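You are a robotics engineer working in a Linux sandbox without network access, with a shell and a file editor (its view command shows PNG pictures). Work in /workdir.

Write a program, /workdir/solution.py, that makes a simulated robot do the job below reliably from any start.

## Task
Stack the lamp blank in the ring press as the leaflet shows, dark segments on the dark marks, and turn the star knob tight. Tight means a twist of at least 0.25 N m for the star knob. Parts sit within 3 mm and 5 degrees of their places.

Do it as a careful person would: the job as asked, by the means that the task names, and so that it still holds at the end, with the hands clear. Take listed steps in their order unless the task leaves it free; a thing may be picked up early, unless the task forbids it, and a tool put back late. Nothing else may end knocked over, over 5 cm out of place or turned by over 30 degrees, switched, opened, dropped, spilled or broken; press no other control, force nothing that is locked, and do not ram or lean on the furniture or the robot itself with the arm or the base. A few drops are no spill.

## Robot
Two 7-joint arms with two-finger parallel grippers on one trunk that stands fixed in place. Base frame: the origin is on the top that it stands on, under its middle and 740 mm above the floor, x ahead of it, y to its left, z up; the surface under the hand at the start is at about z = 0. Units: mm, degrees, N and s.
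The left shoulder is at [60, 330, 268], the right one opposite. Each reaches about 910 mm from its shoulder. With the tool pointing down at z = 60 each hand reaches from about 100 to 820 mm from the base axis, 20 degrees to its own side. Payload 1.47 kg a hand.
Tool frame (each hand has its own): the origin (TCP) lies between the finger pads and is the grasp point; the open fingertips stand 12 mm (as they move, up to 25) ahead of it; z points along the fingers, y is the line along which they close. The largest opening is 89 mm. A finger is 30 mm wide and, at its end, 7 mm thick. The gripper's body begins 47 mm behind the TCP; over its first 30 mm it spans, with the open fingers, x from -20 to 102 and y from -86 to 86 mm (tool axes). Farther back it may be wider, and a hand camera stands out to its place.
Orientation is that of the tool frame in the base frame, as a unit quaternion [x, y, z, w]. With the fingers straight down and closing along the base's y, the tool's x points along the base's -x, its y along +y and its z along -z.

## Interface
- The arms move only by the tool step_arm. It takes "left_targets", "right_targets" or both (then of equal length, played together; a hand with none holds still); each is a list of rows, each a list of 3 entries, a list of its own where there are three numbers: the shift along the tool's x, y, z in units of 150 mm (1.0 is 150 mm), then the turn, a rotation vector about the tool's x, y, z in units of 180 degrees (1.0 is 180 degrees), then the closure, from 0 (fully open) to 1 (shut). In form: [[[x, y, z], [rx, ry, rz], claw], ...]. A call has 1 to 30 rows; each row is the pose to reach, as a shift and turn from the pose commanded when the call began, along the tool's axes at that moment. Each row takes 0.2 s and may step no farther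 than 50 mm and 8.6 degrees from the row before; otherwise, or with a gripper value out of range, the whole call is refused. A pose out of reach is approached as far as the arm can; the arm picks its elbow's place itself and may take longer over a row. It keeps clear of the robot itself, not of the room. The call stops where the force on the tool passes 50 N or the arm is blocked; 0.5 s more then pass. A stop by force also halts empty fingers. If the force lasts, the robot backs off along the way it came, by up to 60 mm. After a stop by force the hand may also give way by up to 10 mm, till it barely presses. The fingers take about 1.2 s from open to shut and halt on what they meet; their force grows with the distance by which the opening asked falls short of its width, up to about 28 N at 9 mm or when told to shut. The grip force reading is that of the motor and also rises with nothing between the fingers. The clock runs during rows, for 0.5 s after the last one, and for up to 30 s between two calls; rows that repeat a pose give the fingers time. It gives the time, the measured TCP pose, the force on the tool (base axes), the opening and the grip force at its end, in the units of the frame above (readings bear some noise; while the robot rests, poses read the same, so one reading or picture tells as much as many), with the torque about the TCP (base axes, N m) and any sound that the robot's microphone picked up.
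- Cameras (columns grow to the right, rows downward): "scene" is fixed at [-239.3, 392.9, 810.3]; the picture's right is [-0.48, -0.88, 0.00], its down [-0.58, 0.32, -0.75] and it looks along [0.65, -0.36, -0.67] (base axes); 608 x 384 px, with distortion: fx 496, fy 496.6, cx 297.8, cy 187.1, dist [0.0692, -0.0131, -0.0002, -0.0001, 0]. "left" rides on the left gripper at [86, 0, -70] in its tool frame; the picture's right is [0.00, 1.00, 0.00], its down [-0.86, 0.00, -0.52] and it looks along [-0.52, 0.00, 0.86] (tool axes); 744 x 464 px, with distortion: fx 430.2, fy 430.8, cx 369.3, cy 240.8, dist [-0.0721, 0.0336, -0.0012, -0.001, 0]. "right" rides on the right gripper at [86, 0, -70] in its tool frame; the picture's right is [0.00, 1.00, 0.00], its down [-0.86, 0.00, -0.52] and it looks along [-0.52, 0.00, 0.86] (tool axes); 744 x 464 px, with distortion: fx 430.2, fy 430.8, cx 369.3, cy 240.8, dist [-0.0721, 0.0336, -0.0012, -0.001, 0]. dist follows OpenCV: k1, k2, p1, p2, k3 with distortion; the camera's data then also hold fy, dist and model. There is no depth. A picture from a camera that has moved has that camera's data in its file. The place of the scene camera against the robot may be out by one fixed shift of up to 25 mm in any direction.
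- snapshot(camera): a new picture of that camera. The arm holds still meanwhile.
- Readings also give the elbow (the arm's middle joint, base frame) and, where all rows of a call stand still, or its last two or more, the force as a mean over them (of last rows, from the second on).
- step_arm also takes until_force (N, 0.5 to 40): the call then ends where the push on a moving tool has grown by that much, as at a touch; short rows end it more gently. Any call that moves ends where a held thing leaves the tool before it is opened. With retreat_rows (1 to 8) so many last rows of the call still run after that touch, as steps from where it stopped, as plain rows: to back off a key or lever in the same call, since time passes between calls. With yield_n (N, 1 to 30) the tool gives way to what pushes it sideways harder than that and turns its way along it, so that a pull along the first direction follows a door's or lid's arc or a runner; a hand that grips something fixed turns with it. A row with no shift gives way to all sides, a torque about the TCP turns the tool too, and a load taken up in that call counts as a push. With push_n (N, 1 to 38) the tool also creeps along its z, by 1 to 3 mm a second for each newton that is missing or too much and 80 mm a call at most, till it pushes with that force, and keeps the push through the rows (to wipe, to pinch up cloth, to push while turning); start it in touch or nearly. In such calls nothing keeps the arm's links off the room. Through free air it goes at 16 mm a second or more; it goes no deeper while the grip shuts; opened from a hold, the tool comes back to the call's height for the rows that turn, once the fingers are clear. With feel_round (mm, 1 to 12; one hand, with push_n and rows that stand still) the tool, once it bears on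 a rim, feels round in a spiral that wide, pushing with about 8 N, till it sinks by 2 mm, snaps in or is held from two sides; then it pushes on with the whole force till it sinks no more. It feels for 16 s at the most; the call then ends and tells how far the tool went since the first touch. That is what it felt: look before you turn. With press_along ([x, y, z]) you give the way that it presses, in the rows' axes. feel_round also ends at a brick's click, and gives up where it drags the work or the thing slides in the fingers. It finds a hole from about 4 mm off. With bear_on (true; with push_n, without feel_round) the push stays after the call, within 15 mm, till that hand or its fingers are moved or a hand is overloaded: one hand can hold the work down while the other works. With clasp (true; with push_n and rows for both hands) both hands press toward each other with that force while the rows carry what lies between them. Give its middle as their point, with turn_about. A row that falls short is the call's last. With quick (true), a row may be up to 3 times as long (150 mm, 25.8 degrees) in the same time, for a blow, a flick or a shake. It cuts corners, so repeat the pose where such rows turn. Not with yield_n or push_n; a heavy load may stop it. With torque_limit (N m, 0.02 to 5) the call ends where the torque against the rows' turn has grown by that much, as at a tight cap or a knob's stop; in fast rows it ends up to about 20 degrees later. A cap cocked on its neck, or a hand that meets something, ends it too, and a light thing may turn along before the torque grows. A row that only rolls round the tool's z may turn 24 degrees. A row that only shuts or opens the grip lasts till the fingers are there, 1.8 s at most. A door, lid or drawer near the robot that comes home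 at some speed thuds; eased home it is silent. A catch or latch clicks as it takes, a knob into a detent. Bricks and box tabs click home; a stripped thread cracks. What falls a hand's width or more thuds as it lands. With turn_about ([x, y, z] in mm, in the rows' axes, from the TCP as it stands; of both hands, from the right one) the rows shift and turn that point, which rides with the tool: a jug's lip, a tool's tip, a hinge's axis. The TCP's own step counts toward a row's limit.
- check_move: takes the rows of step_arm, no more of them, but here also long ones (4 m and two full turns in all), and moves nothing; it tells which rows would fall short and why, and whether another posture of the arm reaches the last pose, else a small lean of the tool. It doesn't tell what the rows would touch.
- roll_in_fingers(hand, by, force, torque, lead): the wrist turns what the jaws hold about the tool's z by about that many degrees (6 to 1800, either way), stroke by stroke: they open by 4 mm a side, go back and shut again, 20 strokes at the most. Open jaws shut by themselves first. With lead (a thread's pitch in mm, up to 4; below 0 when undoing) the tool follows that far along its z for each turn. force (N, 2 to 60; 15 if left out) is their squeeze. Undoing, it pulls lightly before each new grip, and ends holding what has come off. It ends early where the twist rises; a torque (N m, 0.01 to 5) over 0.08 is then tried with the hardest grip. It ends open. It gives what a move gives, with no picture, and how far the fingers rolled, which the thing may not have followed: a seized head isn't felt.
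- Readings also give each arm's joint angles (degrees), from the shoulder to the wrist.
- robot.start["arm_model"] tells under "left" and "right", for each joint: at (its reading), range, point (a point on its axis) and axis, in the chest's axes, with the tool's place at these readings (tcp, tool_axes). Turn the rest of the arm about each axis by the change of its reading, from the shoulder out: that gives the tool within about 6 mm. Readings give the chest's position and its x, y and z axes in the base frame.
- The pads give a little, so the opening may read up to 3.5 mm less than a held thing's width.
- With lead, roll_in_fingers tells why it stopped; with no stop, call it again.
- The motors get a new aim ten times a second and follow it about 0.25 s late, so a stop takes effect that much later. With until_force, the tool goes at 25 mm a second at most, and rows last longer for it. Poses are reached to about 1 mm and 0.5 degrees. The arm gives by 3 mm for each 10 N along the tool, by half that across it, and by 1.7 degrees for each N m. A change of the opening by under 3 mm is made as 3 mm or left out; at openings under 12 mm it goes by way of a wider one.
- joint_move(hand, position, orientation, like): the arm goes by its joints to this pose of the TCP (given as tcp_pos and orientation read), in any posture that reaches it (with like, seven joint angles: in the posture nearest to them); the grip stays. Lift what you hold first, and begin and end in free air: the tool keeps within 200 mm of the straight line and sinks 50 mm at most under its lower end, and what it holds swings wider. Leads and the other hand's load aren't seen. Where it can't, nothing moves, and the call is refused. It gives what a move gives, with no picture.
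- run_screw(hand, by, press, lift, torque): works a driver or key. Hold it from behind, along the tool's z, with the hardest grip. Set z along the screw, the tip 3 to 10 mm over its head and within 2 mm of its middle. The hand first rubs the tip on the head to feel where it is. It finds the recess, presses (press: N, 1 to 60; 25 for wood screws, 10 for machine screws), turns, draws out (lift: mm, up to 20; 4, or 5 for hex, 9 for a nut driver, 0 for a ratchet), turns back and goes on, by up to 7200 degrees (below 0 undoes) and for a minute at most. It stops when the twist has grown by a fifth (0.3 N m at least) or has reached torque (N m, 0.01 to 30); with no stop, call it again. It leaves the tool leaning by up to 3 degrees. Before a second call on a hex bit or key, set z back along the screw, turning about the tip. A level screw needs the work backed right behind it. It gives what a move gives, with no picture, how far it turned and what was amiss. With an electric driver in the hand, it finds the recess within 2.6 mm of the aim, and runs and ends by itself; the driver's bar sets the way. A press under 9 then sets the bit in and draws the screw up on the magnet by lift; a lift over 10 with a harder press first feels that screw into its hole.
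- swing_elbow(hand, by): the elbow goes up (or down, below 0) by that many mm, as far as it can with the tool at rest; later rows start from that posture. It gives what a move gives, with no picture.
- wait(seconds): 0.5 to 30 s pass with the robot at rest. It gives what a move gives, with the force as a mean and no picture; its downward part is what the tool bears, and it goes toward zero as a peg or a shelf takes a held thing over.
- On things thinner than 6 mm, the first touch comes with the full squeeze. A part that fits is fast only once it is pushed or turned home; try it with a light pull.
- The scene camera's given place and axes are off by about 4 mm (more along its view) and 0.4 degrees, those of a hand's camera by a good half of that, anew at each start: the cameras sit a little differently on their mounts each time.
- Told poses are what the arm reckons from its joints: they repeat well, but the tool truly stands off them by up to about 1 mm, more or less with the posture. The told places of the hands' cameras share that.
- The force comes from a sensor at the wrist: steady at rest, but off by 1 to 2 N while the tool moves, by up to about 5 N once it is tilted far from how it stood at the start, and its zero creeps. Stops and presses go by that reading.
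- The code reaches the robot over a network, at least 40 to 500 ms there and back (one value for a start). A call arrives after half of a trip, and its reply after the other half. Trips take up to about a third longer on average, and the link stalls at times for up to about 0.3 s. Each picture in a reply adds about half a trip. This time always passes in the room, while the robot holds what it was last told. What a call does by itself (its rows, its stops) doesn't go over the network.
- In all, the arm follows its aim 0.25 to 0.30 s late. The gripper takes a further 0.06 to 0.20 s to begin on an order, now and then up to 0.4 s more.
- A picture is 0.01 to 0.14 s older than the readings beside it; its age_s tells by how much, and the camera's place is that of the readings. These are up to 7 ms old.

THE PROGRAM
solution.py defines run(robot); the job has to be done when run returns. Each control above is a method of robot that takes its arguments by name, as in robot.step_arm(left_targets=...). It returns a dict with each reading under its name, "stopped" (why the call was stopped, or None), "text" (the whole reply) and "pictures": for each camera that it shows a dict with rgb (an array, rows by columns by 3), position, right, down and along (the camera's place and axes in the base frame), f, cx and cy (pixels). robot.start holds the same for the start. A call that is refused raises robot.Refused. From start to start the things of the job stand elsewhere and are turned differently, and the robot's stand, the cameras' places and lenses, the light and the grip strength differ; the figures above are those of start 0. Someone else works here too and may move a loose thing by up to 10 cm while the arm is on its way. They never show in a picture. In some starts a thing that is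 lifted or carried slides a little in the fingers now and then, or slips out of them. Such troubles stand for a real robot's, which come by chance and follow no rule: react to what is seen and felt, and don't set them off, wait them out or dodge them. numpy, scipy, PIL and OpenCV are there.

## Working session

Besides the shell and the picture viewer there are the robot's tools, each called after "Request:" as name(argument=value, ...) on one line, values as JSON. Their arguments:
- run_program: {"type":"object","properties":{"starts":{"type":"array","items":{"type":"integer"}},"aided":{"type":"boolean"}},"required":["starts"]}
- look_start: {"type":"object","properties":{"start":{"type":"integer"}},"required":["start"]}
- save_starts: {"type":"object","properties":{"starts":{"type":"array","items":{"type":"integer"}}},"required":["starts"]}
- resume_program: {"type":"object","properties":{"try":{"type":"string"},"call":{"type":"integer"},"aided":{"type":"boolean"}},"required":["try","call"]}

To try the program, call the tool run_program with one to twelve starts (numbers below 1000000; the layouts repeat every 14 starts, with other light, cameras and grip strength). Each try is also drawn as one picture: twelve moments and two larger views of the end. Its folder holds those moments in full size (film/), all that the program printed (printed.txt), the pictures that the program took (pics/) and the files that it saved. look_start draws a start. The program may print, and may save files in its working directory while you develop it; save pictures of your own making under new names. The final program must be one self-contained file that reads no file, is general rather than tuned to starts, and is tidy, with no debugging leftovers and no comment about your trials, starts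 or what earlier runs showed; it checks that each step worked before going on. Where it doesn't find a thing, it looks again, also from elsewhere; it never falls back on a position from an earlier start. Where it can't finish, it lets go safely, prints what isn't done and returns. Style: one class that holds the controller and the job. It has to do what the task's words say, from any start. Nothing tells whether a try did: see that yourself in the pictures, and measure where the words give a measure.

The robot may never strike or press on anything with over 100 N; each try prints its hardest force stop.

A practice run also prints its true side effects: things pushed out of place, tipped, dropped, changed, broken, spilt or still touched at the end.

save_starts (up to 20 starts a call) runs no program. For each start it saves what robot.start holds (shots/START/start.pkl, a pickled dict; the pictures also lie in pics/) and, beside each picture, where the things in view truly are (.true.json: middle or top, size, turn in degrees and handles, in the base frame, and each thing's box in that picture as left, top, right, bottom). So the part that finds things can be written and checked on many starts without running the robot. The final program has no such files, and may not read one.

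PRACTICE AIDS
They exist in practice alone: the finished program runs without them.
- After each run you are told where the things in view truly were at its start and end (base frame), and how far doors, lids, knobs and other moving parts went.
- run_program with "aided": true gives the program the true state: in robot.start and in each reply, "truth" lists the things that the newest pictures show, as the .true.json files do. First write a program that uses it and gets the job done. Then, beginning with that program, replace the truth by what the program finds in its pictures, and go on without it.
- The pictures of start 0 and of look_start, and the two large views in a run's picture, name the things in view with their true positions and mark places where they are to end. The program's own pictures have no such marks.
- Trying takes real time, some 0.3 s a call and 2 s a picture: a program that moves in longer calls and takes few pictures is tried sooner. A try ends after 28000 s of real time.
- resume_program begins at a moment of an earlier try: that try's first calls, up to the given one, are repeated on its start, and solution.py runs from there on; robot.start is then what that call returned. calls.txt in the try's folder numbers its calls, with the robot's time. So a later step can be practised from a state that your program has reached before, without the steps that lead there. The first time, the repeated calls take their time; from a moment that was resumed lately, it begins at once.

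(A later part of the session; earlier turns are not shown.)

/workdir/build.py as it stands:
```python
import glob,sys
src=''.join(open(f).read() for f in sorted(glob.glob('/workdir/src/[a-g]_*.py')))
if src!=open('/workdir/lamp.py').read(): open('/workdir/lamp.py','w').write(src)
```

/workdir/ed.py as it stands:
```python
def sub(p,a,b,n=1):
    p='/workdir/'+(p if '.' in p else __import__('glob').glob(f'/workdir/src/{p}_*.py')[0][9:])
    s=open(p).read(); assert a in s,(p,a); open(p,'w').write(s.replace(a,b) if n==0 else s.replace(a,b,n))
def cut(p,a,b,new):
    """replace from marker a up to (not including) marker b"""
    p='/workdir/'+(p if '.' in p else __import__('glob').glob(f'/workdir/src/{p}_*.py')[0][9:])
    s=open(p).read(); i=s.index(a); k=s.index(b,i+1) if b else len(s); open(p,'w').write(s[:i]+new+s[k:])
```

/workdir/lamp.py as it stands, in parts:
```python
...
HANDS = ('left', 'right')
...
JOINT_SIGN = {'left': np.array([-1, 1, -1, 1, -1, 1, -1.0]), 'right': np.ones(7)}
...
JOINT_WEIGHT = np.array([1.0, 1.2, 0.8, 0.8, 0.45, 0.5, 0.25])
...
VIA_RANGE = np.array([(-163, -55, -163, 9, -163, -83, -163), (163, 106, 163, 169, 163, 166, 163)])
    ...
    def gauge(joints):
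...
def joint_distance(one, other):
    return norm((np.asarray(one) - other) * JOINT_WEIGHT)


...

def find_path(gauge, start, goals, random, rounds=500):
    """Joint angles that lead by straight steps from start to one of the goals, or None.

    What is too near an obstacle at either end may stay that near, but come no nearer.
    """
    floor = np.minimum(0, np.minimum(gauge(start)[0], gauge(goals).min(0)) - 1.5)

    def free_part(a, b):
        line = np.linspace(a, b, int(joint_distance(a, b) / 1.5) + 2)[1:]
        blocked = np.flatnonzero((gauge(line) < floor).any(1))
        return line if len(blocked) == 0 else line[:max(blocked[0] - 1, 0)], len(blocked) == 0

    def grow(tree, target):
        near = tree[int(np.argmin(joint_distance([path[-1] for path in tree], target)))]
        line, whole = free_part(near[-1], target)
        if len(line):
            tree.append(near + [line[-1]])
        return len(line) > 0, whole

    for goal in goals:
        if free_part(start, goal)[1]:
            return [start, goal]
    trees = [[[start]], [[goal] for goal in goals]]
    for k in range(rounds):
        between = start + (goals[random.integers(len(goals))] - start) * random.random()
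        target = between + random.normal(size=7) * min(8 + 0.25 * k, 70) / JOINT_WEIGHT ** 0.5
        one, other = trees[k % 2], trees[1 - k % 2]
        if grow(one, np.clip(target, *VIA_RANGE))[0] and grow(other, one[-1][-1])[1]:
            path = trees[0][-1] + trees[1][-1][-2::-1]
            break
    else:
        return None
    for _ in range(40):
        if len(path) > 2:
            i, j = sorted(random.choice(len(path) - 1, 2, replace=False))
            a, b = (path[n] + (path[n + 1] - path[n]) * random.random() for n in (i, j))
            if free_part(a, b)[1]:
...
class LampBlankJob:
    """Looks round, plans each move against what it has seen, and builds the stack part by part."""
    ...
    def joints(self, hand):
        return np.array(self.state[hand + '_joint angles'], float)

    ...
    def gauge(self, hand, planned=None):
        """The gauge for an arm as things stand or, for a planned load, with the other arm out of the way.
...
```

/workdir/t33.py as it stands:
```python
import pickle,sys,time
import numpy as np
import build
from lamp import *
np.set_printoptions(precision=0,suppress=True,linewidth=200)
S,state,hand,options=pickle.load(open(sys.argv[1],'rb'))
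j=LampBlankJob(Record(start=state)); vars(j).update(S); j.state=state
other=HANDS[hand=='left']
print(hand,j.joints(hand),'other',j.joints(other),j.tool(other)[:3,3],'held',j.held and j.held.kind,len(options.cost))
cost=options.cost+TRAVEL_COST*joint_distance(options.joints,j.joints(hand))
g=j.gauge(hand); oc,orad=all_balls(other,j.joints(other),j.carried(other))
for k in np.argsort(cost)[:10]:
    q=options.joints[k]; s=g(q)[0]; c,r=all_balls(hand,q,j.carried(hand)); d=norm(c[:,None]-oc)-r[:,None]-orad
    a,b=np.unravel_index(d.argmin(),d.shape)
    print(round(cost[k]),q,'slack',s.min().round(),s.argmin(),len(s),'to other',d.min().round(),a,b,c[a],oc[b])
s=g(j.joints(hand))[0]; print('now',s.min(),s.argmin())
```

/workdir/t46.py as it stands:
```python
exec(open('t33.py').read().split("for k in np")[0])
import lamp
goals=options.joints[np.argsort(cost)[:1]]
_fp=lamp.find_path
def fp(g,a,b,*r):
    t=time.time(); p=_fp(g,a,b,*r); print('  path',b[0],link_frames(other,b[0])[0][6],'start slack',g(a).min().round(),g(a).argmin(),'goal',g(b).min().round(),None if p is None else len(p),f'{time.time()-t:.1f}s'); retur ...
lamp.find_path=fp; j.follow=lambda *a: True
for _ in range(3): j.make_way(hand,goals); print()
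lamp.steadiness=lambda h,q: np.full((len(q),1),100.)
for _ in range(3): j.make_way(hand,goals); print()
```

```bash
cd /workdir; cat src/g_work.py
```

```text
    # ------------------------------------------------------------ looking

    def look(self, hand, picture=None):
        """A new view from a hand's camera, with balanced colours and the robot masked out."""
        view = make_view(picture or self.robot.snapshot(camera=hand)['pictures'][hand], hand, self.tool(hand))
        view.frame = view.told @ twist_pose(self.mounts[hand])
        view.rgb /= self.grey[hand]
        hide_robot(view, *({one: reading(one) for one in HANDS} for reading in (self.joints, self.tool, self.opening)))
        return view

    def look_round(self):
        """Four views from each hand; only the last joint turns, since the room isn't known yet."""
        views = []
        for hand in HANDS:
            joints = self.joints(hand)
            views.append(self.look(hand))
            for roll in sorted(wrap(joints[6] + np.array([90, 180, 270])), key=lambda angle: abs(angle - joints[6])):
                self.swing(hand, np.r_[joints[:6], np.clip(roll, -155, 155)])
                views.append(self.look(hand))
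            grey = table_grey(views[-4:])
            self.grey[hand] = self.grey[hand] * grey
            for view in views[-4:]:
                view.rgb /= grey
        return views

    def survey(self):
        """Finds the press, calibrates the cameras on it, and finds the leaflet, the walls and the parts.
        Tells whether the press was found."""
        for _ in range(3):
            views = self.look_round()
            press = find_press(views)
            if press is not None:
                break
            for hand in HANDS:
                self.slide(hand, raised(self.tool(hand), 60), until_force=8)
        else:
            return False
        masks = [mask_without(view, press_solids(press)[2:]) for view in views]
        press, self.mounts = fit_mounts(views, masks, press, self.opening('left'))
        self.press = raised(press, -press[2, 3])
        self.card = find_card(views, [mask_without(view, press_solids(self.press)) for view in views])
        masks = [mask_without(view, press_solids(self.press) + self.card_bodies(), 6) for view in views]
        self.sides = find_table(views, masks, self.press)
        self.places = self.open_places()
        self.unseen = 1.0 * (self.places[:, 2] < PLATE_TOP)
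        self.take_stock(views)
        return True

    def open_places(self):
        """A grid over all of the table and the press where a part could lie."""
        points, (plate, _, rod) = level_grid(self.press, 900, 30, 10).reshape(-1, 3), press_solids(self.press)
        points[gap_to(plate, points) < 12, 2] = 70
        bodies = [solid(rod.frame, rod.half, 30)] + self.card_bodies() + FIXTURES
        room = np.min([gap_to(body, points) for body in bodies] + [inside_table(self.press, self.sides, points)], 0)
        reach = np.min([norm(points[:, :2] - SHOULDER[hand][:2]) for hand in HANDS], 0)
        return points[(room > 12) & (reach < 900)]

    def take_stock(self, views):
        """Brings the list of loose parts up to date with what some views show."""
        hidden = press_solids(self.press) + self.stack_bodies() + self.card_bodies()
        masks = [table_mask(view, mask_without(view, hidden, 3), self.press, self.sides) for view in views]
        if self.held:
            blank_part(views, masks, self.held.kind, self.tool(self.held.hand) @ self.held.frame, 12)
        probes = self.places[:, None] + box_corners((-22, -22, -10), (22, 22, 16))
        for view, mask in zip(views, masks):
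            shown = ramp((sample(mask, project(view, probes)) > 0).mean(1), 0.6, 0.9)
            self.unseen *= 1 - shown * sureness(view.frame[:3, 3], self.places)
        for part in sorted(self.loose, key=lambda part: norm(part.frame[:3, 3] - views[0].frame[:3, 3])):
            self.check_part(part, views[0], masks[0])
            if any(part is other for other in self.loose):
                blank_part(views, masks, part.kind, part.frame, 4)
        for part in find_parts(views, masks):
            if all(apart(part.frame, other.frame) > 28 for other in self.loose):
                part.seen_from, part.seen_in = min(norm(view.frame[:3, 3] - part.frame[:3, 3]) for view in views), views[0].told
                self.loose.append(part)

    def check_part(self, part, view, mask):
        """Corrects a loose part's place by a view, or forgets the part if the view shows that it is gone."""
        shown, distance = share_shown(view, mask, part.kind, part.frame), norm(view.frame[:3, 3] - part.frame[:3, 3])
        if shown > 0.45 and distance < 520 and on_table(part.frame):
            found = find_again(view, mask, part)
            if found and (distance < max(part.seen_from, 260) or apart(found.frame, part.frame) > 6):
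                part.frame, part.seen_from, part.seen_in = found.frame, distance, view.told
            elif not found and shown > 0.9 and distance < 400:
                self.forget(part)

    def forget(self, part):
        self.loose = without(self.loose, part)
        self.suspect(part.frame[:3, 3], 170)

    def suspect(self, place, radius):
        """Marks the table round a place as to be looked at again."""
        self.unseen = np.maximum(self.unseen, 20 * np.exp(-2 * norm(self.places[:, :2] - place[:2]) / (0.6 * radius)))

    def doubt_surplus(self):
        """Where a kind has more parts than it should, one was mistaken: the least sure one is to be found anew."""
        for kind in KINDS:
            parts = [part for part in self.loose if part.kind == kind]
            if len(parts) > self.missing().count(kind):
                part = max(parts, key=lambda part: part.seen_from)
                if part.seen_from > 380 or self.random.random() < 0.4:
                    self.forget(part)

    def search(self, kind):
        """Takes the look that is likeliest to show a missing part, by what hasn't been seen well of the table.
        While a part is astray, one that seems to lie flat is examined too."""
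        self.doubt_surplus()
        odds = self.unseen * np.exp(-(norm(self.places - self.press[:3, 3]) / 500) ** 2)
        crowd, targets = np.exp(-(norm(self.places[:, None] - self.places) / 120) ** 2) @ odds, []
        for _ in range(4):
            targets.append(self.places[crowd.argmax()])
            crowd *= norm(self.places - targets[-1]) > 220
        tools = [viewing_pose(target, yaw, lean, 330) for target in targets for lean in (5, 31, 55)
                 for yaw in np.arange(self.random.uniform(0, 30), 360, 30)]
        shown = np.array([in_sight(tool, self.places, self.screens()) for tool in tools])
        index, view = self.look_from(tools, 500 * (1 - shown @ odds / (shown @ odds).max()))
        self.unseen *= 1 - 0.6 * shown[np.argmax(shown @ odds) if view is None else index]
        if view is None:
            return
        known = list(self.loose)
        self.take_stock([view])
        fresh = [part for part in without(self.loose, *known) if part.kind == kind]
        if self.astray or not fresh:
            self.loose = without(self.loose, *fresh)
            found = self.examine(kind, [view])
            self.astray = 0 if found else max(self.astray - 1, 0)
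            for part in [found] if found else fresh:
                self.note(part)

    def screens(self):
        """The solids that may hide a place."""
        return FIXTURES + self.card_bodies() + self.stack_bodies()

    def look_aside(self, target, views, distance=270):
        """A view of a place from another side than those of some views, or None."""
        tools = [viewing_pose(target, yaw, lean, distance) for lean in (-8, 10, 55)
                 for yaw in np.arange(self.random.uniform(0, 20), 360, 20)]
        tolls = np.array([600 * (in_sight(tool, target[None], self.screens())[0] == 0) for tool in tools], float)
        sights = np.array([carry(tool, CAMERA_PLACE) - target for tool in tools]) / distance
        for view in views:
            sight = view.frame[:3, 3] - target
            tolls += 400 * np.exp(-(norm(sights - sight / norm(sight)) / 0.55) ** 2)
        return self.look_from(tools, tolls)[1]

    def examine(self, kind, views):
        """Looks in some views for a part that may lie any way, on anything; a likely one is looked at from three
        sides in all. Gives the part, or None."""
        views, centre = list(views), on_level(views[0], [views[0].centre], 20)[0]
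        while True:
            masks = [table_mask(view, mask_without(view, press_solids(self.press)[2:] + self.card_bodies(), 3),
                                self.press, self.sides) for view in views]
            frame, score = find_stray(views, masks, kind, self.blocks(), centre, self.random)
            if score < 0.22 + 0.04 * len(views):
                return None
            centre = carry(frame, (0, 0, KINDS[kind].height / 2))
            part = Record(kind=kind, frame=frame, seen_from=300, seen_in=None)
            part.frame = min(like_poses(part, 360), key=lambda like: (tilt_of(like) // 60, turn_between(like, self.lost_at)))
            view = None if len(views) == 3 or on_table(part.frame) and score > 0.8 else self.look_aside(centre, views)
            if view is None:
                return part
            views.append(view)

    def note(self, part):
        """Adds a part to the stack if it lies in a free seat, else to the loose ones."""
        for seat in self.seats(part.kind) if part.kind != 'star knob' else ():
            if min(moved_by(frame, seat) for frame in like_poses(part, 2)) < 4.5:
                return self.stack.append(Record(kind=part.kind, frame=seat))
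        if on_table(part.frame):
            part.frame = flat_pose(*part.frame[:2, 3], yaw_of(part.frame))
        self.loose.append(part)

    def inspect(self, segments, views):
        """Makes sure that stacked segments lie in their seats, from up to three sides. One that doesn't is loose again."""
        def doubted():
            masks = [mask_without(view, press_solids(self.press)[2:]) for view in views]
            return [part for part in segments if not any(lies_at(*seen, part.kind, part.frame) for seen in zip(views, masks))]

        for _ in range(3 - len(views)):
            segments = doubted()
            view = segments and self.look_aside(np.mean([part.frame[:3, 3] for part in segments], 0) + (0, 0, 26), views)
            views = views + [view] * bool(view)
        for part in doubted() if views else ():
            self.stack = without(self.stack, part)
            self.note(self.examine(part.kind, views[::-1]) or part)

    def look_from(self, tools, tolls):
        """Looks with either hand from the best of some tool poses. Gives its index and the view, or None for both."""
        plans = []
        for hand in HANDS:
            options = self.approaches(hand, [[tool] for tool in tools], self.opening(hand), [], tolls=tolls)
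            if options:
                sights = np.array([carry(tools[k], CAMERA_PLACE + np.outer(range(90, 331, 40), CAMERA_AXIS)) for k in options.index])
                gaps = norm(sights[:, :, None] - arm_balls(hand, options.joints)[:, None]) - ARM_BALLS[:, 4]
                options.cost += 3 * np.maximum(60 - gaps.min((1, 2)), 0)
                plans.append(((options.cost + TRAVEL_COST * joint_distance(options.joints, self.joints(hand))).min(), hand, options))
        for _, hand, options in sorted(plans, key=lambda plan: plan[0]):
            index = self.travel(hand, options)
            if index is not None:
                return options.index[index], self.look(hand)
        return None, None

    # ------------------------------------------------------------ handling parts

    def holds(self):
        return 0.91 * self.held.width < self.opening(self.held.hand) < self.held.width + 3

    def touch_down(self, hand, goal, force=4.0, beyond=3.5):
        """Lowers the tool to somewhat beyond a pose, the last of the way slowly, till it touches.
        Gives how far above the pose it stopped."""
        if self.tool(hand)[2, 3] < goal[2, 3] + 13 or self.slide(hand, raised(goal, 11), step=4, until_force=force + 4):
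            self.slide(hand, raised(goal, -beyond), step=1.2, until_force=force)
        return self.tool(hand)[2, 3] - goal[2, 3]

    def feel_round(self, hand, width):
        """Lets the held part, which bears on a rim, feel for its way down."""
        rows = [[[0, 0, 0], [0, 0, 0], self.closure[hand]]] * 5
        self.state = self.robot.step_arm(**{hand + '_targets': rows}, push_n=8, feel_round=width,
                                         press_along=list(-self.tool(hand)[2, :3]))

    def lift_to(self, hand, z):
        self.slide(hand, raised(self.tool(hand), z - self.tool(hand)[2, 3]), step=12)

    def pick(self, plan):
        """Takes a part as planned, after a last look at it; tells whether the hand holds it."""
        hand, part, grip = plan.hand, plan.part, plan.grip
        self.set_jaws(hand, grip.width + plan.play)
        index = self.travel(hand, plan)
        if index is None:
            return False
        away = np.subtract(*plan.ways[plan.index[index]])[:3, 3]
        view = self.look(hand)
        self.take_stock([view])
        if on_table(part.frame) and part.seen_in is not view.told:
            self.forget(part)
            return False
        hover = self.tool(hand)
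        tool = min((frame @ grip.tool for frame in like_poses(part, 2)), key=lambda tool: turn_between(tool, hover))
        bodies = self.neighbours(part) + self.stack_bodies()
        if apart(shifted(tool, away), hover) > 18 or turn_between(tool, hover) > 14 or hand_gap(
                [hover, shifted(tool, 0.65 * away), tool], hand_points(self.opening(hand)), bodies) < 1:
            return False
        posture, load = self.joints(hand), load_of(hand, part.kind, grip)
        self.slide(hand, shifted(tool, 0.65 * away))
        if self.slide(hand, tool, step=4, until_force=6):
            self.set_jaws(hand, 0)
            load.frame[::2, 3] = (inverse(self.tool(hand)) @ tool @ load.frame)[::2, 3]
            self.held, load.first = load, load.frame
        self.loose = without(self.loose, part)
        if not (self.held and self.holds()):
            self.lose(load, grip.width + plan.play)
            self.mishaps.append((hand, posture))
        self.slide(hand, shifted(tool, away), step=12)
        return self.held is not None and self.check_hold() is not None

    def check_hold(self):
        """Looks how the held part lies in the fingers. Gives the view, or None if the part is gone."""
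        if not self.holds():
            return self.lose(self.held)
        view = self.look(self.held.hand)
        frame = fit_hold(view, self.held.kind, self.held.frame) if tilt_of(self.held.rest) < 1 else None
        self.held.frame = self.held.frame if frame is None else frame
        return view

    def lose(self, load, opening=60):
        """Notes that the part which a hand should hold is astray near it; the next few looks are for that part."""
< truncated lines 267-282 >
...= flat_pose(*np.median(self.sightings, 0), yaw_of(self.press))
        return frame

    def aim(self, over):
        """Holds the part at a pose and looks, until its hold is known. Gives the last view, or None if it is gone."""
        for _ in range(3):
            hold = self.held.frame
            self.slide(self.held.hand, over @ inverse(hold))
            view = self.check_hold()
            if view is None or moved_by(hold, self.held.frame) < 3:
                break
        return view

    def seat_segment(self, over_fence, seat):
        """Touches the fence with the held segment, then lowers it into the pocket; it has to sink by the fence's height."""
        hand, rim = self.held.hand, FENCE_TOP - PLATE_TOP
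        outside, inside = (raised(frame, seat[2, 3] - frame[2, 3]) @ inverse(self.held.frame) for frame in (over_fence, seat))
        self.slide(hand, raised(outside, 32))
        level = self.touch_down(hand, raised(outside, rim), 3, rim + 3.5)
        if not -4.8 < level < 8:
            return level < 0
        self.slide(hand, raised(outside, level + rim + 3), raised(inside, level + rim + 3), step=1.5, until_force=8)
        if self.touch_down(hand, raised(inside, level)) > 3 and self.state['stopped']:
            self.feel_round(hand, 3)
        return self.tool(hand)[2, 3] < inside[2, 3] + level + 3

    def find_rod(self, seat, depth):
        """Lowers the held part till the rod stands that deep in its hole; tells whether it does."""
        hand = self.held.hand
        tip = raised(seat, ROD_TOP - seat[2, 3]) @ inverse(self.held.frame)
        self.slide(hand, raised(tip, 7))
        if not self.slide(hand, raised(tip, -depth - 3), step=1.2, until_force=3):
            self.feel_round(hand, 4)
        return self.tool(hand)[2, 3] < tip[2, 3] - depth

    def thread_on(self, seat):
        """Puts the held part over the rod and lowers it onto the stack."""
        hand = self.held.hand
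        if not self.find_rod(seat, 5):
            return False
        z = (seat @ inverse(self.held.frame))[2, 3]
        for _ in range(3):
            if self.touch_down(hand, raised(self.tool(hand), z - self.tool(hand)[2, 3])) < 3.5:
                return True
            self.feel_round(hand, 2)
        return False

    def screw_on(self, seat):
        """Starts the held knob on the rod with one stroke; tells whether it then withstands a light pull."""
        hand = self.held.hand
        self.roll(hand, -STROKE / 2 - self.wound(hand))
        knob = self.tool(hand) @ self.held.frame
        tip = shifted(self.tool(hand), (*seat[:2, 3], ROD_TOP) - knob[:3, 3])
        self.slide(hand, raised(tip, 7))
        if self.touch_down(hand, raised(tip, -4), 3) > 2.7:
            self.feel_round(hand, 4)
        if abs(self.tool(hand)[2, 3] - tip[2, 3] + 2.5) > 5:
            return False
        self.roll(hand, STROKE, push_n=4)
        z = self.tool(hand)[2, 3]
        self.slide(hand, raised(self.tool(hand), 11), step=0.8, until_force=4)
        return self.tool(hand)[2, 3] < z + 4

    def new_stroke(self, hand, place):
        """Lets go of the knob, winds the hand back by whole faces of the knob and grips again at a place."""
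        self.set_jaws(hand, KNOB_JAWS)
        self.roll(hand, -30 * round((STROKE / 2 + self.wound(hand)) / 30))
        self.slide(hand, pose(place, tool_axes(yaw_of(self.tool(hand)) + 180)))
        self.set_jaws(hand, 0)

    def tighten(self, hand):
        """Runs the knob down the rod stroke by stroke, and turns it till it resists well over the twist asked.
        Tells whether it does; it gives up where the hand can't be wound back."""
        self.held, place, twists = None, self.tool(hand)[:3, 3], [0.55, 0.55, 0.45, 0.45, 0.35]
        for _ in range(20):
            self.new_stroke(hand, place)
            start = self.wound(hand)
            if start > -STROKE / 6:
                break
            self.roll(hand, STROKE, torque_limit=0.15)
            place[2] -= THREAD_PITCH * (self.wound(hand) - start) / 360
            if self.state['stopped'] and twists:
                self.new_stroke(hand, place)
                self.state = self.robot.roll_in_fingers(hand=hand, by=90, torque=twists.pop(0), lead=THREAD_PITCH)
                if 'twist' in (self.state['stopped'] or ''):
                    return True
        return False

    def tighten_anew(self):
        """Reaches for the knob on the rod with the hand that has most room to turn it, and tightens it."""
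        tool, plans = raised(self.stack[-1].frame, 4) @ fitting_grips('star knob')[0].tool, []
        ways = [[raised(turned, HOVER), turned] for turned in (tool @ flat_pose(0, 0, yaw) for yaw in range(0, 360, 30))]
        for hand in HANDS:
            options = self.approaches(hand, ways, KNOB_JAWS, [])
            if options:
                options.cost += self.cramp(hand, options.joints)
                plans.append((hand, options))
        for hand, options in sorted(plans, key=lambda plan: plan[1].cost.min())[:1]:
            self.set_jaws(hand, KNOB_JAWS)
            index = self.travel(hand, options)
            if index is not None:
                self.mishaps.append((hand, self.joints(hand)))
                self.make_way_to_turn(hand)
                self.tight = self.slide(hand, ways[options.index[index]][1], step=4, until_force=6) and self.tighten(hand)
                self.let_go(hand, KINDS['star knob'].width, tool[2, 3] + HOVER)

    def let_go(self, hand, width, z):
        """Opens the fingers and lifts them to a height."""
        self.held = None
        self.set_jaws(hand, width + 12)
        self.lift_to(hand, z)

    def carry_to(self, spot):
        """Carries the held part over a spot or, with none given, over a seat. Gives its way down from there, or None."""
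        options = self.plan_put(self.held, spot)
        index = options and self.travel(self.held.hand, options)
        if not self.holds():
            self.lose(self.held)
        return None if index is None or not self.held else options.ways[options.index[index]]

    def put_in(self):
        """Takes the held part to its seat; if it doesn't go in, it is still held."""
        hand, kind = self.held.hand, self.held.kind
        way = self.carry_to(None)
        if way is None:
            return
        back, posture, way = self.tool(hand), self.joints(hand), inverse(self.press) @ np.array(way)
        if kind == 'star knob':
            self.make_way_to_turn(hand)
        for _ in range(3):
            view = self.aim(self.press @ way[1])
            if view is None or moved_by(self.held.first, self.held.frame) > (5 if kind == 'star knob' else 12):
                break
            height, seat = self.tool(hand)[2, 3], levelled(self.press @ way[-1])
            if 'segment' in kind:
                fitted = self.seat_segment(*self.sight_press(view) @ way[[2, -1]])
            else:
                fitted = self.screw_on(seat) if kind == 'star knob' else self.thread_on(seat)
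            if fitted and self.holds():
                return self.leave_seated(levelled(self.press @ way[-1]), height, back)
            self.lift_to(hand, height)
        else:
            self.mishaps.append((hand, posture))
        self.slide(hand, pose(back[:3, 3], self.tool(hand)[:3, :3]))

    def leave_seated(self, seat, height, back):
        """Lets go of a seated part, lifts the hand to a height and takes it back. The knob is turned tight first;
        a segment is inspected afterwards, and with the last one all of them are."""
        held, hand = self.held, self.held.hand
        if held.kind == 'star knob':
            self.tight = self.tighten(hand)
        self.let_go(hand, held.width, height)
        self.stack.append(Record(kind=held.kind, frame=seat))
        self.mishaps, view = [], self.look(hand) if 'segment' in held.kind else None
        self.slide(hand, pose(back[:3, 3], self.tool(hand)[:3, :3]))
        if view:
            self.inspect(self.stack if len(self.stack) == 8 else self.stack[-1:], [view])

    def set_down(self, first=None):
        """Puts the held part on the table: at the spot given, else at the first free one that the arm gets to."""
        held, hand = self.held, self.held.hand
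        for spot in [first] * (first is not None) + self.spots(held, [hand], hand):
            way = self.carry_to(spot)
            view = way and self.check_hold()
            if not self.held:
                return
            if view:
                self.take_stock([view])
                if hand_gap(way[-1:], part_points(held.kind), self.neighbours()) > 4:
                    break
        height, lowest = self.tool(hand)[2, 3], carry(self.tool(hand) @ held.frame, part_points(held.kind))[:, 2].min()
        self.touch_down(hand, raised(self.tool(hand), -lowest), beyond=16)
        frame = self.tool(hand) @ held.frame
        self.let_go(hand, held.width, height)
        if tilt_of(frame) > 20:
            return self.lose(held)
        self.loose.append(Record(kind=held.kind, frame=flat_pose(*frame[:2, 3], yaw_of(frame)), seen_from=300, seen_in=None))

    # ------------------------------------------------------------ a leaflet that has fallen over the work

    def sight_card(self):
        """Looks from two sides where the leaflet lies, and from more if these don't show it."""
        over_ridge, views = raised(self.card, 15)[:3, 3], []
        for _ in range(4):
            views += filter(None, [self.look_aside(over_ridge, views, 380)])
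            masks = [mask_without(view, press_solids(self.press) + self.stack_bodies()) for view in views]
            found = find_card(views, masks) if len(views) > 1 else None
            if found is not None:
                self.card = found
                return

    def move_card(self, spots):
        """Takes the leaflet by a side edge to the best of some spots; tells whether it lies at one of them."""
        plan = self.plan_card(spots)
        if plan is None:
            return False
        hand, tool = plan.hand, self.card @ plan.grip.tool
        self.set_jaws(hand, CARD_JAWS)
        if self.travel(hand, plan) is None:
            return False
        if self.slide(hand, tool, step=4, until_force=5):
            self.set_jaws(hand, 0)
            self.held = load_of(hand, 'leaflet', plan.grip)
        if self.held and self.holds():
            self.card = None
            self.slide(hand, raised(tool, HOVER), step=5)
            index = self.travel(hand, plan.put)
            if index is None:
                self.travel(hand, self.approaches(hand, [[raised(tool, HOVER)]], 0, []))
            self.touch_down(hand, tool if index is None else plan.ways[plan.put.index[index]][1], beyond=8)
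            self.card = self.tool(hand) @ self.held.frame
        self.held = None
        self.set_jaws(hand, CARD_JAWS)
        self.slide(hand, card_way(self.tool(hand))[0], step=12)
        self.sight_card()
        return min(moved_by(self.card, spot @ TENT) for spot, _ in spots) < 20

    def park_card(self):
        """Moves a leaflet that lies pitched to where it covers little, and looks at what lay under it."""
        if self.card is None or tilt_of(self.card) < 45:
            return
        was = self.card @ inverse(TENT)
        self.card_home = was if self.card_home is None else self.card_home
        any(self.move_card(self.card_spots()) for _ in range(3))
        view = self.look_aside(carry(was, TENT_ROOM.frame[:3, 3] * (1, 1, 0)), [], 400)
        if view:
            self.take_stock([view])

    def return_card(self):
        """Puts a leaflet that was moved back as it lay, but just clear of the stack; tells whether it lies so."""
        if self.card_home is None:
            return True
        spots = [(shifted(self.card_home, (x, y, 0)), 0) for x, y in np.vstack([circle(20, 12), (0, 0)])]
        spot = max(spots, key=lambda spot: min(gap_to(TENT_ROOM, carry(inverse(spot[0]), self.press[:3, 3])), 120))
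        return moved_by(self.card, spot[0] @ TENT) < 20 or any(self.move_card([spot]) for _ in range(3))

    # ------------------------------------------------------------ the whole job

    def missing(self):
        """The kinds of the parts that aren't stacked yet, in their order."""
        stacked = [part.kind for part in self.stack]
        return [kind for k, kind in enumerate(ORDER) if ORDER[:k].count(kind) >= stacked.count(kind)]

    def next_part(self):
        """One try at the part that comes next: a look for it, a move to a better spot, or the move into the press."""
        kind = self.missing()[0]
        parts = [part for part in self.loose if part.kind == kind and not self.astray]
        parts = [part for part in parts if not on_table(part.frame)] or parts
        plan = self.plan_transfer(parts) if parts else None
        if plan is None:
            for part in parts:
                self.forget(part)
            return self.search(kind)
        if self.pick(plan) and plan.spot is None:
            self.put_in()
        if self.held:
            self.set_down(plan.spot)
            if kind == 'shoulder disc' and plan.spot is None:
                self.inspect(self.stack, [])

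    def build(self):
        """Stacks part after part, till all are in or one has had too many tries, and sees to it that the knob is tight."""
        most, tries = 0, 0
        while self.missing() and tries < 30:
            if tries % 10 == 9 or not (tries or most):
                self.park_card()
            self.next_part()
            most, tries = max(most, len(self.stack)), (tries + 1) * (len(self.stack) <= most)
        for _ in range(3):
            if not self.missing() and not self.tight:
                self.tighten_anew()

    def stand_back(self):
        """Puts down what is still held, puts the leaflet back and takes the hands away from the press."""
        if self.held:
            self.set_down()
        if not self.return_card():
            print('Not done: the leaflet is not back where it lay.')
        rod = carry(self.press, (0, 0, ROD_TOP))
        for hand in HANDS:
            if norm(self.tool(hand)[:3, 3] - rod) < 250:
                rests = self.rests(hand)
                rests.cost += np.maximum(300 - norm(link_frames(hand, rests.joints)[0][:, 6] - rod), 0)
                self.travel(hand, rests)

    def run(self):
        if self.survey():
            try:
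                self.build()
            except self.robot.Refused as refusal:
                print(f'A move was refused: {refusal}')
            self.stand_back()
        else:
            print('The ring press was not found.')
        if self.missing():
            print(f'Not done: {", ".join(self.missing())} not stacked, and the star knob not turned tight.')
        else:
            print('Done.' if self.tight else 'Not done: all is stacked, but the star knob is not tight.')


def run(robot):
    LampBlankJob(robot).run()
```

```bash
cd /workdir; timeout 500 python3 t46.py runs/049_start155/travel151.pkl 2>&1 | cut -c1-220 | head -60; sed -n 120,137p runs/049_start155/moves.txt | cut -c1-10 >/dev/null; python3 - <<'E'
import json,numpy as np
np.set_printoptions(precision=0,suppress=True,linewidth=200)
for l in open('runs/049_start155/moves.txt'):
    m=json.loads(l)
    if 118<m[0]<182 and m[1]=='right': print(m[0],np.array(m[2]),np.array(m[3]),m[4] and np.array(m[4]))
E
```

```text
left [ 86.  -1. -52.  78.  -0. 120. -48.] other [-145.  -35. -132.  105.  148.  -54.   52.] [209.  58.  92.] held None 22
  path [-80.   4. -25. 102.   0.  75.  52.] [ -71. -810.  293.] start slack 19.0 854 goal 96.0 None 1.6s
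  path [115. -31.  33. 104.   0. 126.  52.] [-133. -252.  441.] start slack 19.0 854 goal 40.0 None 2.5s
  path [-137.    6.   36.  100.    0.   99.   52.] [ -17. -723.  287.] start slack 19.0 854 goal 148.0 None 1.6s
  path [ 20.  -2. -49.  88.   0.  86.  52.] [ 485. -571.  428.] start slack 19.0 854 goal 74.0 None 1.8s
  path [-39. -46. -35. 142.   0. 103.  52.] [ 129. -485.  279.] start slack 19.0 854 goal 64.0 None 1.5s

  path [-117.    2.    9.   80.    0.   95.   52.] [ -89. -786.  447.] start slack 19.0 854 goal 52.0 None 1.5s
  path [ 87. -47.  19.  98.   0. 118.  52.] [ -34. -174.  541.] start slack 19.0 854 goal 21.0 None 2.0s
  path [-21. -45. -39. 141.   0.  78.  52.] [ 233. -552.  278.] start slack 19.0 854 goal 85.0 None 1.7s
  path [-72.  29.  33.  83.   0.  44.  52.] [ 575. -810.  293.] start slack 19.0 854 goal 89.0 None 1.7s
  path [ 24.   2. -46.  85.   0.  86.  52.] [ 531. -516.  430.] start slack 19.0 854 goal 69.0 None 2.0s

  path [-79.   6. -30.  92.   0. 102.  52.] [ -74. -728.  337.] start slack 19.0 854 goal 95.0 None 1.7s
  path [109. -40.  31. 124.   0. 116.  52.] [ -91. -223.  364.] start slack 19.0 854 goal 65.0 None 2.2s
  path [-136.    6.   40.   77.    0.  103.   52.] [   2. -789.  432.] start slack 19.0 854 goal 63.0 None 1.6s
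  path [ 32. -25. -46.  81.   0. 136.  52.] [ 262. -451.  518.] start slack 19.0 854 goal 33.0 None 1.8s
  path [-88.  38.  47.  88.   0.  40.  52.] [ 546. -833.  238.] start slack 19.0 854 goal 103.0 None 1.6s

  path [-106.   -1.    2.  111.    0.   62.   52.] [ -61. -821.  285.] start slack 19.0 854 goal 100.0 None 1.4s
  path [ 85. -40.  44.  84.   0. 143.  52.] [-114. -292.  526.] start slack 19.0 854 goal 27.0 None 2.2s
  path [-39. -28. -46.  81.   0. 132.  52.] [   3. -567.  521.] start slack 19.0 854 goal 43.0 None 1.7s
  path [ 37.   2. -48.  81.   0.  74.  52.] [ 608. -430.  480.] start slack 19.0 854 goal 58.0 None 1.8s
  path [-69.  21.  47.  93.   0.  55.  52.] [ 626. -589.  298.] start slack 19.0 854 goal 26.0 None 1.7s

  path [-106.    2.   -0.  100.    0.   71.   52.] [ -86. -825.  326.] start slack 19.0 854 goal 100.0 None 1.5s
  path [ 72. -40.  49.  79.   0. 133.  52.] [-148. -226.  539.] start slack 19.0 854 goal 25.0 None 2.2s
  path [ 26.  -3. -49.  83.   0.  87.  52.] [ 510. -532.  466.] start slack 19.0 854 goal 93.0 None 1.7s
  path [132. -46.  30. 140.   0.  89.  52.] [-160. -232.  297.] start slack 19.0 854 goal 100.0 None 2.7s
  path [-84.  30.  43.  71.   0. 101.  52.] [ 414. -709.  314.] start slack 19.0 854 goal 88.0 None 1.5s

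  path [-78.   5. -34. 108.   0.  78.  52.] [-108. -749.  244.] start slack 19.0 854 goal 93.0 None 1.4s
  path [ 93. -49.  47. 104.   0. 134.  52.] [-114. -303.  450.] start slack 19.0 854 goal 89.0 None 2.4s
  path [-142.   12.   50.   75.    0.  111.   52.] [  17. -762.  411.] start slack 19.0 854 goal 100.0 None 1.7s
  path [ 29. -17. -49.  93.   0. 106.  52.] [ 396. -483.  434.] start slack 19.0 854 goal 100.0 None 1.8s
  path [-73. -29.  16. 140.   0.  79.  52.] [ 204. -576.  241.] start slack 19.0 854 goal 89.0 None 1.6s

123 [-152.   -9.    9.  108.   -1.   94. -118.] [-136.    5.  -14.  112.   23.   58. -124.] [-133.    5.  -16.  112.   23.   58. -124.]
124 [-133.    5.  -16.  112.   23.   58. -124.] [-119.   19.  -36.  116.   47.   22. -129.] [-120.   18.  -36.  116.   47.   22. -129.]
125 [-120.   18.  -36.  116.   47.   22. -129.] [-103.   32.  -58.  120.   71.  -14. -134.] [-102.   32.  -59.  121.   67.  -14. -130.]
126 [-102.   32.  -59.  121.   67.  -14. -130.] [ -92.   43.  -66.  136.  101.  -19. -112.] [ -93.   41.  -65.  137.   98.  -21. -110.]
127 [ -93.   41.  -65.  137.   98.  -21. -110.] [-81.  53. -74. 152. 131. -24. -90.] [-82.  51. -72. 153. 126. -26. -85.]
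128 [-82.  51. -72. 153. 126. -26. -85.] [-80.  55. -74. 155. 135. -24. -86.] [-80.  52. -73. 156. 130. -26. -80.]
129 [-80.  52. -73. 156. 130. -26. -80.] [-89.  57. -96. 154. 139. -37. -96.] [-88.  53. -96. 155. 134. -39. -91.]
130 [-88.  53. -96. 155. 134. -39. -91.] [ -98.   59. -118.  154.  142.  -49. -106.] [ -95.   56. -118.  154.  138.  -52. -101.]
131 [ -95.   56. -118.  154.  138.  -52. -101.] [-131.   35. -145.  144.  134.  -51.  -84.] [-128.   34. -147.  145.  132.  -52.  -81.]
132 [-128.   34. -147.  145.  132.  -52.  -81.] [-132.   11. -138.  131.  132.  -54.  -85.] [-127.   10. -142.  131.  130.  -55.  -84.]
133 [-127.   10. -142.  131.  130.  -55.  -84.] [-133.  -14. -131.  117.  129.  -57.  -87.] [-133.  -14. -130.  118.  129.  -57.  -86.]
134 [-133.  -14. -130.  118.  129.  -57.  -86.] [-134.  -38. -125.  104.  127.  -61.  -88.] [-135.  -39. -123.  104.  126.  -62.  -87.]
135 [-135.  -39. -123.  104.  126.  -62.  -87.] [-124.  -55. -115.   91.  127.  -69.  -93.] [-123.  -54. -116.   91.  129.  -68.  -94.]
144 [-124.  -55. -115.   92.  127.  -69.  -93.] [-134.  -45. -124.   98.  138.  -61.  -21.] [-135.  -46. -123.   98.  137.  -62.  -20.]
145 [-135.  -46. -123.   98.  137.  -62.  -20.] [-144.  -35. -134.  105.  150.  -54.   51.] [-144.  -35. -133.  105.  149.  -54.   52.]
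159 [-145.  -35. -132.  105.  148.  -54.   52.] [-146.  -38. -136.  101.  109.  -14.    2.] [-145.  -38. -137.  102.  105.  -14.    7.]
160 [-145.  -38. -137.  102.  105.  -14.    7.] [-147.  -41. -140.   97.   70.   25.  -49.] [-148.  -42. -138.   97.   68.   24.  -49.]
161 [-148.  -42. -138.   97.   68.   24.  -49.] [-148.  -44. -144.   93.   31.   65. -100.] [-149.  -45. -142.   93.   30.   64. -100.]
162 [-149.  -45. -142.   93.   30.   64. -100.] [-148.  -45. -145.   92.   22.   74. -111.] [-150.  -46. -142.   92.   20.   73. -110.]
163 [-150.  -46. -142.   92.   20.   73. -110.] [-149.  -46. -140.   89.   -7.   98. -150.] [-150.  -47. -138.   89.   -9.   98. -149.]
175 [-150.  -48. -138.   89.   -9.   99. -149.] [-151.  -67. -112.   85.  -37.  118. -149.] [-151.  -68. -112.   84.  -37.  118. -149.]
176 [-151.  -68. -112.   84.  -37.  118. -149.] [-151.  -87.  -87.   81.  -66.  138. -150.] [-151.  -86.  -88.   81.  -65.  137. -150.]
```

```bash
cd /workdir; sed -n 1,175p src/a_geo.py
```

```text
"""Stacks the lamp blank in the ring press and turns the star knob tight.

Lengths are in mm, angles in degrees, forces in N; a pose is a 4 x 4 matrix in the base frame.
"""
from itertools import islice, product
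from types import SimpleNamespace as Record

import cv2
import numpy as np
from scipy.spatial import ConvexHull
from scipy.spatial.transform import Rotation

# ---------------------------------------------------------------- the press and the parts

PLATE_HALF, PLATE_TOP, FENCE_TOP, ROD_RADIUS, ROD_TOP = (115.0, 105.0), 18.0, 25.3, 5.0, 160.5
HUB_APOTHEM, FENCE_INNER, FENCE_OUTER, SLOT_RADIUS = 44.0, 76.0, 88.0, 60.0
TAN_OCTANT = np.tan(np.pi / 8)
HOLE_RADIUS = 5.4

# Colours are ranges of brightness (the table's is 1), of yellowness and of the redness that goes beyond it.
DARK_WOOD, PALE_WOOD = ((0.08, 1.25), (0.02, 0.28), (0.022, 0.15)), ((0.6, 2.6), (0.05, 0.22), (-0.05, 0.022))
KINDS = {
    'dark segment': Record(width=30.0, height=26.0, colour=DARK_WOOD),
    'pale segment': Record(width=30.0, height=26.0, colour=PALE_WOOD),
    'shoulder disc': Record(width=53.0, height=36.0, colour=((0.1, 1.4), (0.09, 0.36), (0.03, 0.2))),
    'large ring': Record(width=58.0, height=20.0, colour=PALE_WOOD),
    'middle ring': Record(width=50.0, height=20.0, colour=((0.2, 1.4), (0.0, 0.22), (0.16, 0.45))),
    'small ring': Record(width=42.0, height=20.0, colour=DARK_WOOD),
    'washer': Record(width=36.0, height=9.0, colour=((0.3, 3.0), (-0.08, 0.15), (-0.08, 0.07))),
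    'star knob': Record(width=56.0, height=30.0, colour=((0.0, 1.2), (-0.06, 0.14), (-0.06, 0.07))),
}
ORDER = ['dark segment'] * 4 + ['pale segment'] * 4 + list(KINDS)[2:]
WOODEN = list(KINDS)[:6]
DISC_RADIUS, DISC_PLATE = 78.0, 16.0
KNOB_LOBE, KNOB_HUB, KNOB_NECK = (27.5, 25.7, 20.8, 18.7, 20.8, 25.7), 11.0, 15.0
THREAD_PITCH = 1.5
CARD_WIDTH, CARD_FACE, CARD_FOOT, CARD_FOLD = 420.0, 297.0, 193.0, 60.0

# ---------------------------------------------------------------- the robot

HANDS = ('left', 'right')
SHOULDER = {'left': np.array([60.0, 330.0, 268.0]), 'right': np.array([60.0, -330.0, 268.0])}
JOINT_SIGN = {'left': np.array([-1, 1, -1, 1, -1, 1, -1.0]), 'right': np.ones(7)}
JOINT_RANGE = np.array([[-175, 175], [-116, 118], [-175, 175], [-3, 181], [-175, 175], [-95, 178], [-175, 175.0]])
UPPER_ARM, FOREARM, HAND = np.array([52.5, 0, 293]), np.array([-77.5, 0, 342.5]), np.array([-76, 0, 246.8])
FULL_OPENING = 89.0
CAMERA_PLACE, CAMERA_AXIS = np.array([85.7, 0, -70.3]), np.array([-0.52, 0, 0.854])

# Balls that cover the left arm: link, centre in the link's axes, radius. The right arm is its mirror image.
ARM_BALLS = np.array([
    (0, 0, 0, -215, 58), (0, 0, 0, -150, 55), (0, 0, 0, -80, 55), (0, 0, 0, 0, 56), (0, 0, -45, 0, 54),
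    (1, 0, -82, 0, 60), (1, 0, -84, 55, 54), (1, 0, -82, 105, 54), (1, 0, -45, 105, 52), (1, 0, 0, 105, 56),
    (1, 0, 0, 165, 50), (2, -52, 0, -85, 48), (2, -40, -12, -40, 55), (2, 0, -18, 0, 56), (3, 0, 62, 0, 54),
    (3, -40, 68, 45, 46), (3, -77, 60, 92, 52), (3, -77, 0, 95, 50), (3, -77, 0, 150, 46), (4, 0, 0, -150, 46),
    (4, 0, 25, -100, 42), (4, 0, 50, -52, 38), (4, 0, 48, 0, 44), (5, 0, 0, 0, 44), (5, -40, 0, 5, 48),
    (5, -76, 0, 0, 50), (5, -76, 0, 50, 44), (5, -76, 0, 90, 42)], float)
BALL_LINK = ARM_BALLS[:, 0].astype(int)


# ---------------------------------------------------------------- geometry

def turn(axis, angle):
    """Rotation matrices about axis 0, 1 or 2 for any array of angles."""
    angle = np.radians(angle)
    i, j = (axis + 1) % 3, (axis + 2) % 3
    out = np.zeros(np.shape(angle) + (3, 3))
    out[..., axis, axis] = 1
    out[..., i, i] = out[..., j, j] = np.cos(angle)
    out[..., j, i] = np.sin(angle)
    out[..., i, j] = -out[..., j, i]
    return out


def wrap(angle, period=360.0):
    return (angle + period / 2) % period - period / 2


def norm(vectors):
    return np.sqrt((np.asarray(vectors) ** 2).sum(-1))


def pose(place=(0, 0, 0), axes=np.eye(3)):
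    out = np.eye(4)
    out[:3, :3], out[:3, 3] = axes, place
    return out


def flat_pose(x, y, yaw=0.0, z=0.0):
    return pose((x, y, z), turn(2, yaw))


def twist_pose(six):
    return pose(six[:3], Rotation.from_rotvec(six[3:], degrees=True).as_matrix())


def levelled(frame):
    return flat_pose(*frame[:2, 3], yaw_of(frame), frame[2, 3])


def inverse(frame):
    return pose(-frame[:3, 3] @ frame[:3, :3], frame[:3, :3].T)


def carry(frame, points):
    return np.asarray(points, float) @ frame[:3, :3].T + frame[:3, 3]


def shifted(frame, by):
    return pose(frame[:3, 3] + by, frame[:3, :3])


def raised(frame, by):
    return shifted(frame, (0, 0, by))


def yaw_of(frame):
    return np.degrees(np.arctan2(frame[1, 0], frame[0, 0]))


def tilt_of(frame):
    return np.degrees(np.arccos(np.clip(frame[2, 2], -1, 1)))


def on_table(frame):
    """Whether a part's pose is that of one lying flat on the table."""
    return tilt_of(frame) < 5 and frame[2, 3] < 4


def turn_between(one, other):
    return np.degrees(np.arccos(np.clip(((one[:3, :3] * other[:3, :3]).sum() - 1) / 2, -1, 1)))


def moved_by(one, other):
    """How far a part's rim moves from one pose to another."""
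    corners = box_corners((-20, -20, 0), (20, 20, 25))
    return norm(carry(one, corners) - carry(other, corners)).max()


def apart(one, other):
    """Distance of two poses as seen from above."""
    return norm(one[:2, 3] - other[:2, 3])


def tool_axes(yaw, lean=0.0):
    """Fingers down; a positive lean tips the hand toward yaw, which brings its camera over the fingertips."""
    return turn(2, yaw) @ np.diag([-1.0, 1.0, -1.0]) @ turn(1, lean)


def circle(radius, count=24):
    angle = np.arange(count) * 2 * np.pi / count
    return np.stack([np.cos(angle), np.sin(angle)], 1) * np.reshape(radius, (-1, 1))


def oblong(half_x, half_y):
    return np.array([(-1, -1), (1, -1), (1, 1), (-1, 1.0)]) * (half_x, half_y)


def octagon(apothem):
    return circle(apothem / np.cos(np.pi / 8), 8) @ turn(2, 22.5)[:2, :2].T


def trapezium(inner, outer, inset=0.0):
    near, far = inner * TAN_OCTANT - inset, outer * TAN_OCTANT - inset
    return np.array([(inner, -near), (outer, -far), (outer, far), (inner, near)])


def at_height(outline, z):
    return np.c_[outline, np.full(len(outline), z)]


def prisms(kind):
    """A part's shape from its foot up, as (outline, bottom, top). A segment's x points away from the rod."""
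    size = KINDS[kind]
    if 'segment' in kind:
        return [(trapezium(45, 75) - (SLOT_RADIUS, 0), 0, size.height)]
```

```bash
cd /workdir; cat > e1.py <<'E'
from ed import *
sub('e','''def find_path(gauge, start, goals, random, rounds=500):
    """Joint angles that lead by straight steps from start to one of the goals, or None.

    What is too near an obstacle at either end may stay that near, but come no nearer.
    """''','''def find_path(gauge, start, goals, random, rounds=500, trail=()):
    """Joint angles that lead by straight steps from start to one of the goals, or None.

    What is too near an obstacle at either end may stay that near, but come no nearer. Where no way is found soon,
    the search also goes back along the trail of postures by which the arm came to start.
    """''')
sub('e','''    for goal in goals:
        if free_part(start, goal)[1]:
            return [start, goal]
    trees = [[[start]], [[goal] for goal in goals]]
    for k in range(rounds):
        between = start + (goals[random.integers(len(goals))] - start) * random.random()
        target = between + random.normal(size=7) * min(8 + 0.25 * k, 70) / JOINT_WEIGHT ** 0.5
        one, other = trees[k % 2], trees[1 - k % 2]
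        if grow(one, np.clip(target, *VIA_RANGE))[0] and grow(other, one[-1][-1])[1]:
''','''    def targets():
        origins = [start]
        for k in range(rounds):
            if k == 160:
                origins += trail
                yield from ((0, posture) for posture in trail[::-1])
            origin, goal = origins[random.integers(len(origins))], goals[random.integers(len(goals))]
            spread = random.normal(size=7) * min(8 + 0.25 * (k % 280), 70) / JOINT_WEIGHT ** 0.5
            yield k % 2, np.clip(origin + (goal - origin) * random.random() + spread, *VIA_RANGE)

    for goal in goals:
        if free_part(start, goal)[1]:
            return [start, goal]
    trees = [[[start]], [[goal] for goal in goals]]
    for side, target in targets():
        if grow(trees[side], target)[0] and grow(trees[1 - side], trees[side][-1][-1])[1]:
''')
E
PYTHONPATH=.:$PYTHONPATH python3 e1.py && python3 build.py
cat > t52.py <<'E'
import pickle,sys,time,json,os
import numpy as np
from lamp import *
np.set_printoptions(precision=0,suppress=True,linewidth=200)
def load(f):
    S,state,hand,options=pickle.load(open(f,'rb'))
    j=LampBlankJob(Record(start=state)); vars(j).update(S); j.state=state
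    n=int(os.path.basename(f)[6:-4]); T={h:[] for h in HANDS}
    for l in open(os.path.dirname(f)+'/moves.txt'):
        m=json.loads(l)
        if m[0]<=n and m[4]: T[m[1]]+= [np.array(m[2])]*(not T[m[1]] or joint_distance(T[m[1]][-1],m[2])>3)+[np.array(m[4])]
    j.trail={h:T[h][-50:] for h in HANDS}
    return j,hand,options
if __name__=='__main__':
  for f in sys.argv[1:]:
    j,hand,options=load(f); other=HANDS[hand=='left']; print(f,hand,j.joints(hand),j.joints(other))
    for h in HANDS:
        rests=j.rests(h); g=j.gauge(h); home=np.array([55,-17,-17,102,0,95,0.])
        goals=rests.joints[np.argsort(rests.cost+joint_distance(rests.joints[:,:6].tolist() and np.c_[rests.joints[:,:6],0*rests.cost],home*JOINT_SIGN[h]*(-1,1,1,1,1,1,1)))[:8]]
        for name,tr,rounds in (('plain',[],1500),('trail',j.trail[h],1500)):
            out=[]
            for k in range(4):
                t=time.time(); p=find_path(g,j.joints(h),goals,j.random,rounds,tr); out.append(f'{p and len(p)}/{time.time()-t:.1f}s')
            print('  ',h,name,out,goals[0])
E
timeout 550 python3 t52.py runs/049_start155/travel151.pkl runs/049_start155/travel182.pkl runs/049_start155/travel190.pkl
```

```text
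Traceback (most recent call last):
  File "/workdir/t52.py", line 16, in <module>
    j,hand,options=load(f); other=HANDS[hand=='left']; print(f,hand,j.joints(hand),j.joints(other))
                   ~~~~^^^
  File "/workdir/t52.py", line 11, in load
    if m[0]<=n and m[4]: T[m[1]]+= [np.array(m[2])]*(not T[m[1]] or joint_distance(T[m[1]][-1],m[2])>3)+[np.array(m[4])]
                                   ~~~~~~~~~~~~~~~~^^~~~~~~~~~~~~~~~~~~~~~~~~~~~~~~~~~~~~~~~~~~~~~~~~~~
TypeError: can't multiply sequence by non-int of type 'numpy.bool'
```

```bash
cd /workdir; sed -i 's/\*(not T\[m\[1\]\] or joint_distance(T\[m\[1\]\]\[-1\],m\[2\])>3)/*bool(not T[m[1]] or joint_distance(T[m[1]][-1],m[2])>3)/' t52.py; timeout 570 python3 t52.py runs/049_start155/travel151.pkl runs/049_start155/travel182.pkl runs/049_start155/travel190.pkl
```

```text
runs/049_start155/travel151.pkl left [ 86.  -1. -52.  78.  -0. 120. -48.] [-145.  -35. -132.  105.  148.  -54.   52.]
   left plain ['2/0.0s', '2/0.0s', '2/0.0s', '2/0.0s'] [ 71.  -8.  17. 109.  -0.  97. -48.]
   left trail ['2/0.0s', '2/0.0s', '2/0.0s', '2/0.0s'] [ 71.  -8.  17. 109.  -0.  97. -48.]
   right plain ['None/9.2s', '7/7.5s', '4/6.8s', 'None/10.2s'] [-61. -16. -30. 114.   0. 100.  52.]
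   right trail ['None/12.5s', '5/8.5s', 'None/11.7s', '5/4.2s'] [-61. -16. -30. 114.   0. 100.  52.]
runs/049_start155/travel182.pkl left [ 90. -11.   5.  77.   1. 106. -47.] [-151.  -85.  -89.   81.  -64.  136. -151.]
   left plain ['2/0.0s', '2/0.0s', '2/0.0s', '2/0.0s'] [ 57. -11.  29. 115.   0.  89. -47.]
   left trail ['2/0.0s', '2/0.0s', '2/0.0s', '2/0.0s'] [ 57. -11.  29. 115.   0.  89. -47.]
   right plain ['None/10.1s', 'None/10.5s', '5/7.5s', 'None/10.0s'] [ -49.  -26.  -29.  102.    0.   80. -120.]
   right trail ['None/12.4s', '7/12.1s', 'None/12.7s', 'None/13.1s'] [ -49.  -26.  -29.  102.    0.   80. -120.]
runs/049_start155/travel190.pkl right [-151.  -85.  -89.   81.  -64.  136. -151.] [ 33.   7. -23.  87.  -0.  77. -47.]
   left plain ['2/0.0s', '2/0.0s', '2/0.0s', '2/0.0s'] [ 71. -10.  19.  86.  -0. 104. -47.]
   left trail ['2/0.0s', '2/0.0s', '2/0.0s', '2/0.0s'] [ 71. -10.  19.  86.  -0. 104. -47.]
   right plain ['None/9.8s', 'None/9.9s', '6/7.3s', 'None/9.4s'] [ -56.  -20.  -29.  100.    0.   85. -120.]
   right trail ['6/3.8s', '6/7.9s', 'None/11.4s', 'None/11.7s'] [ -56.  -20.  -29.  100.    0.   85. -120.]
```

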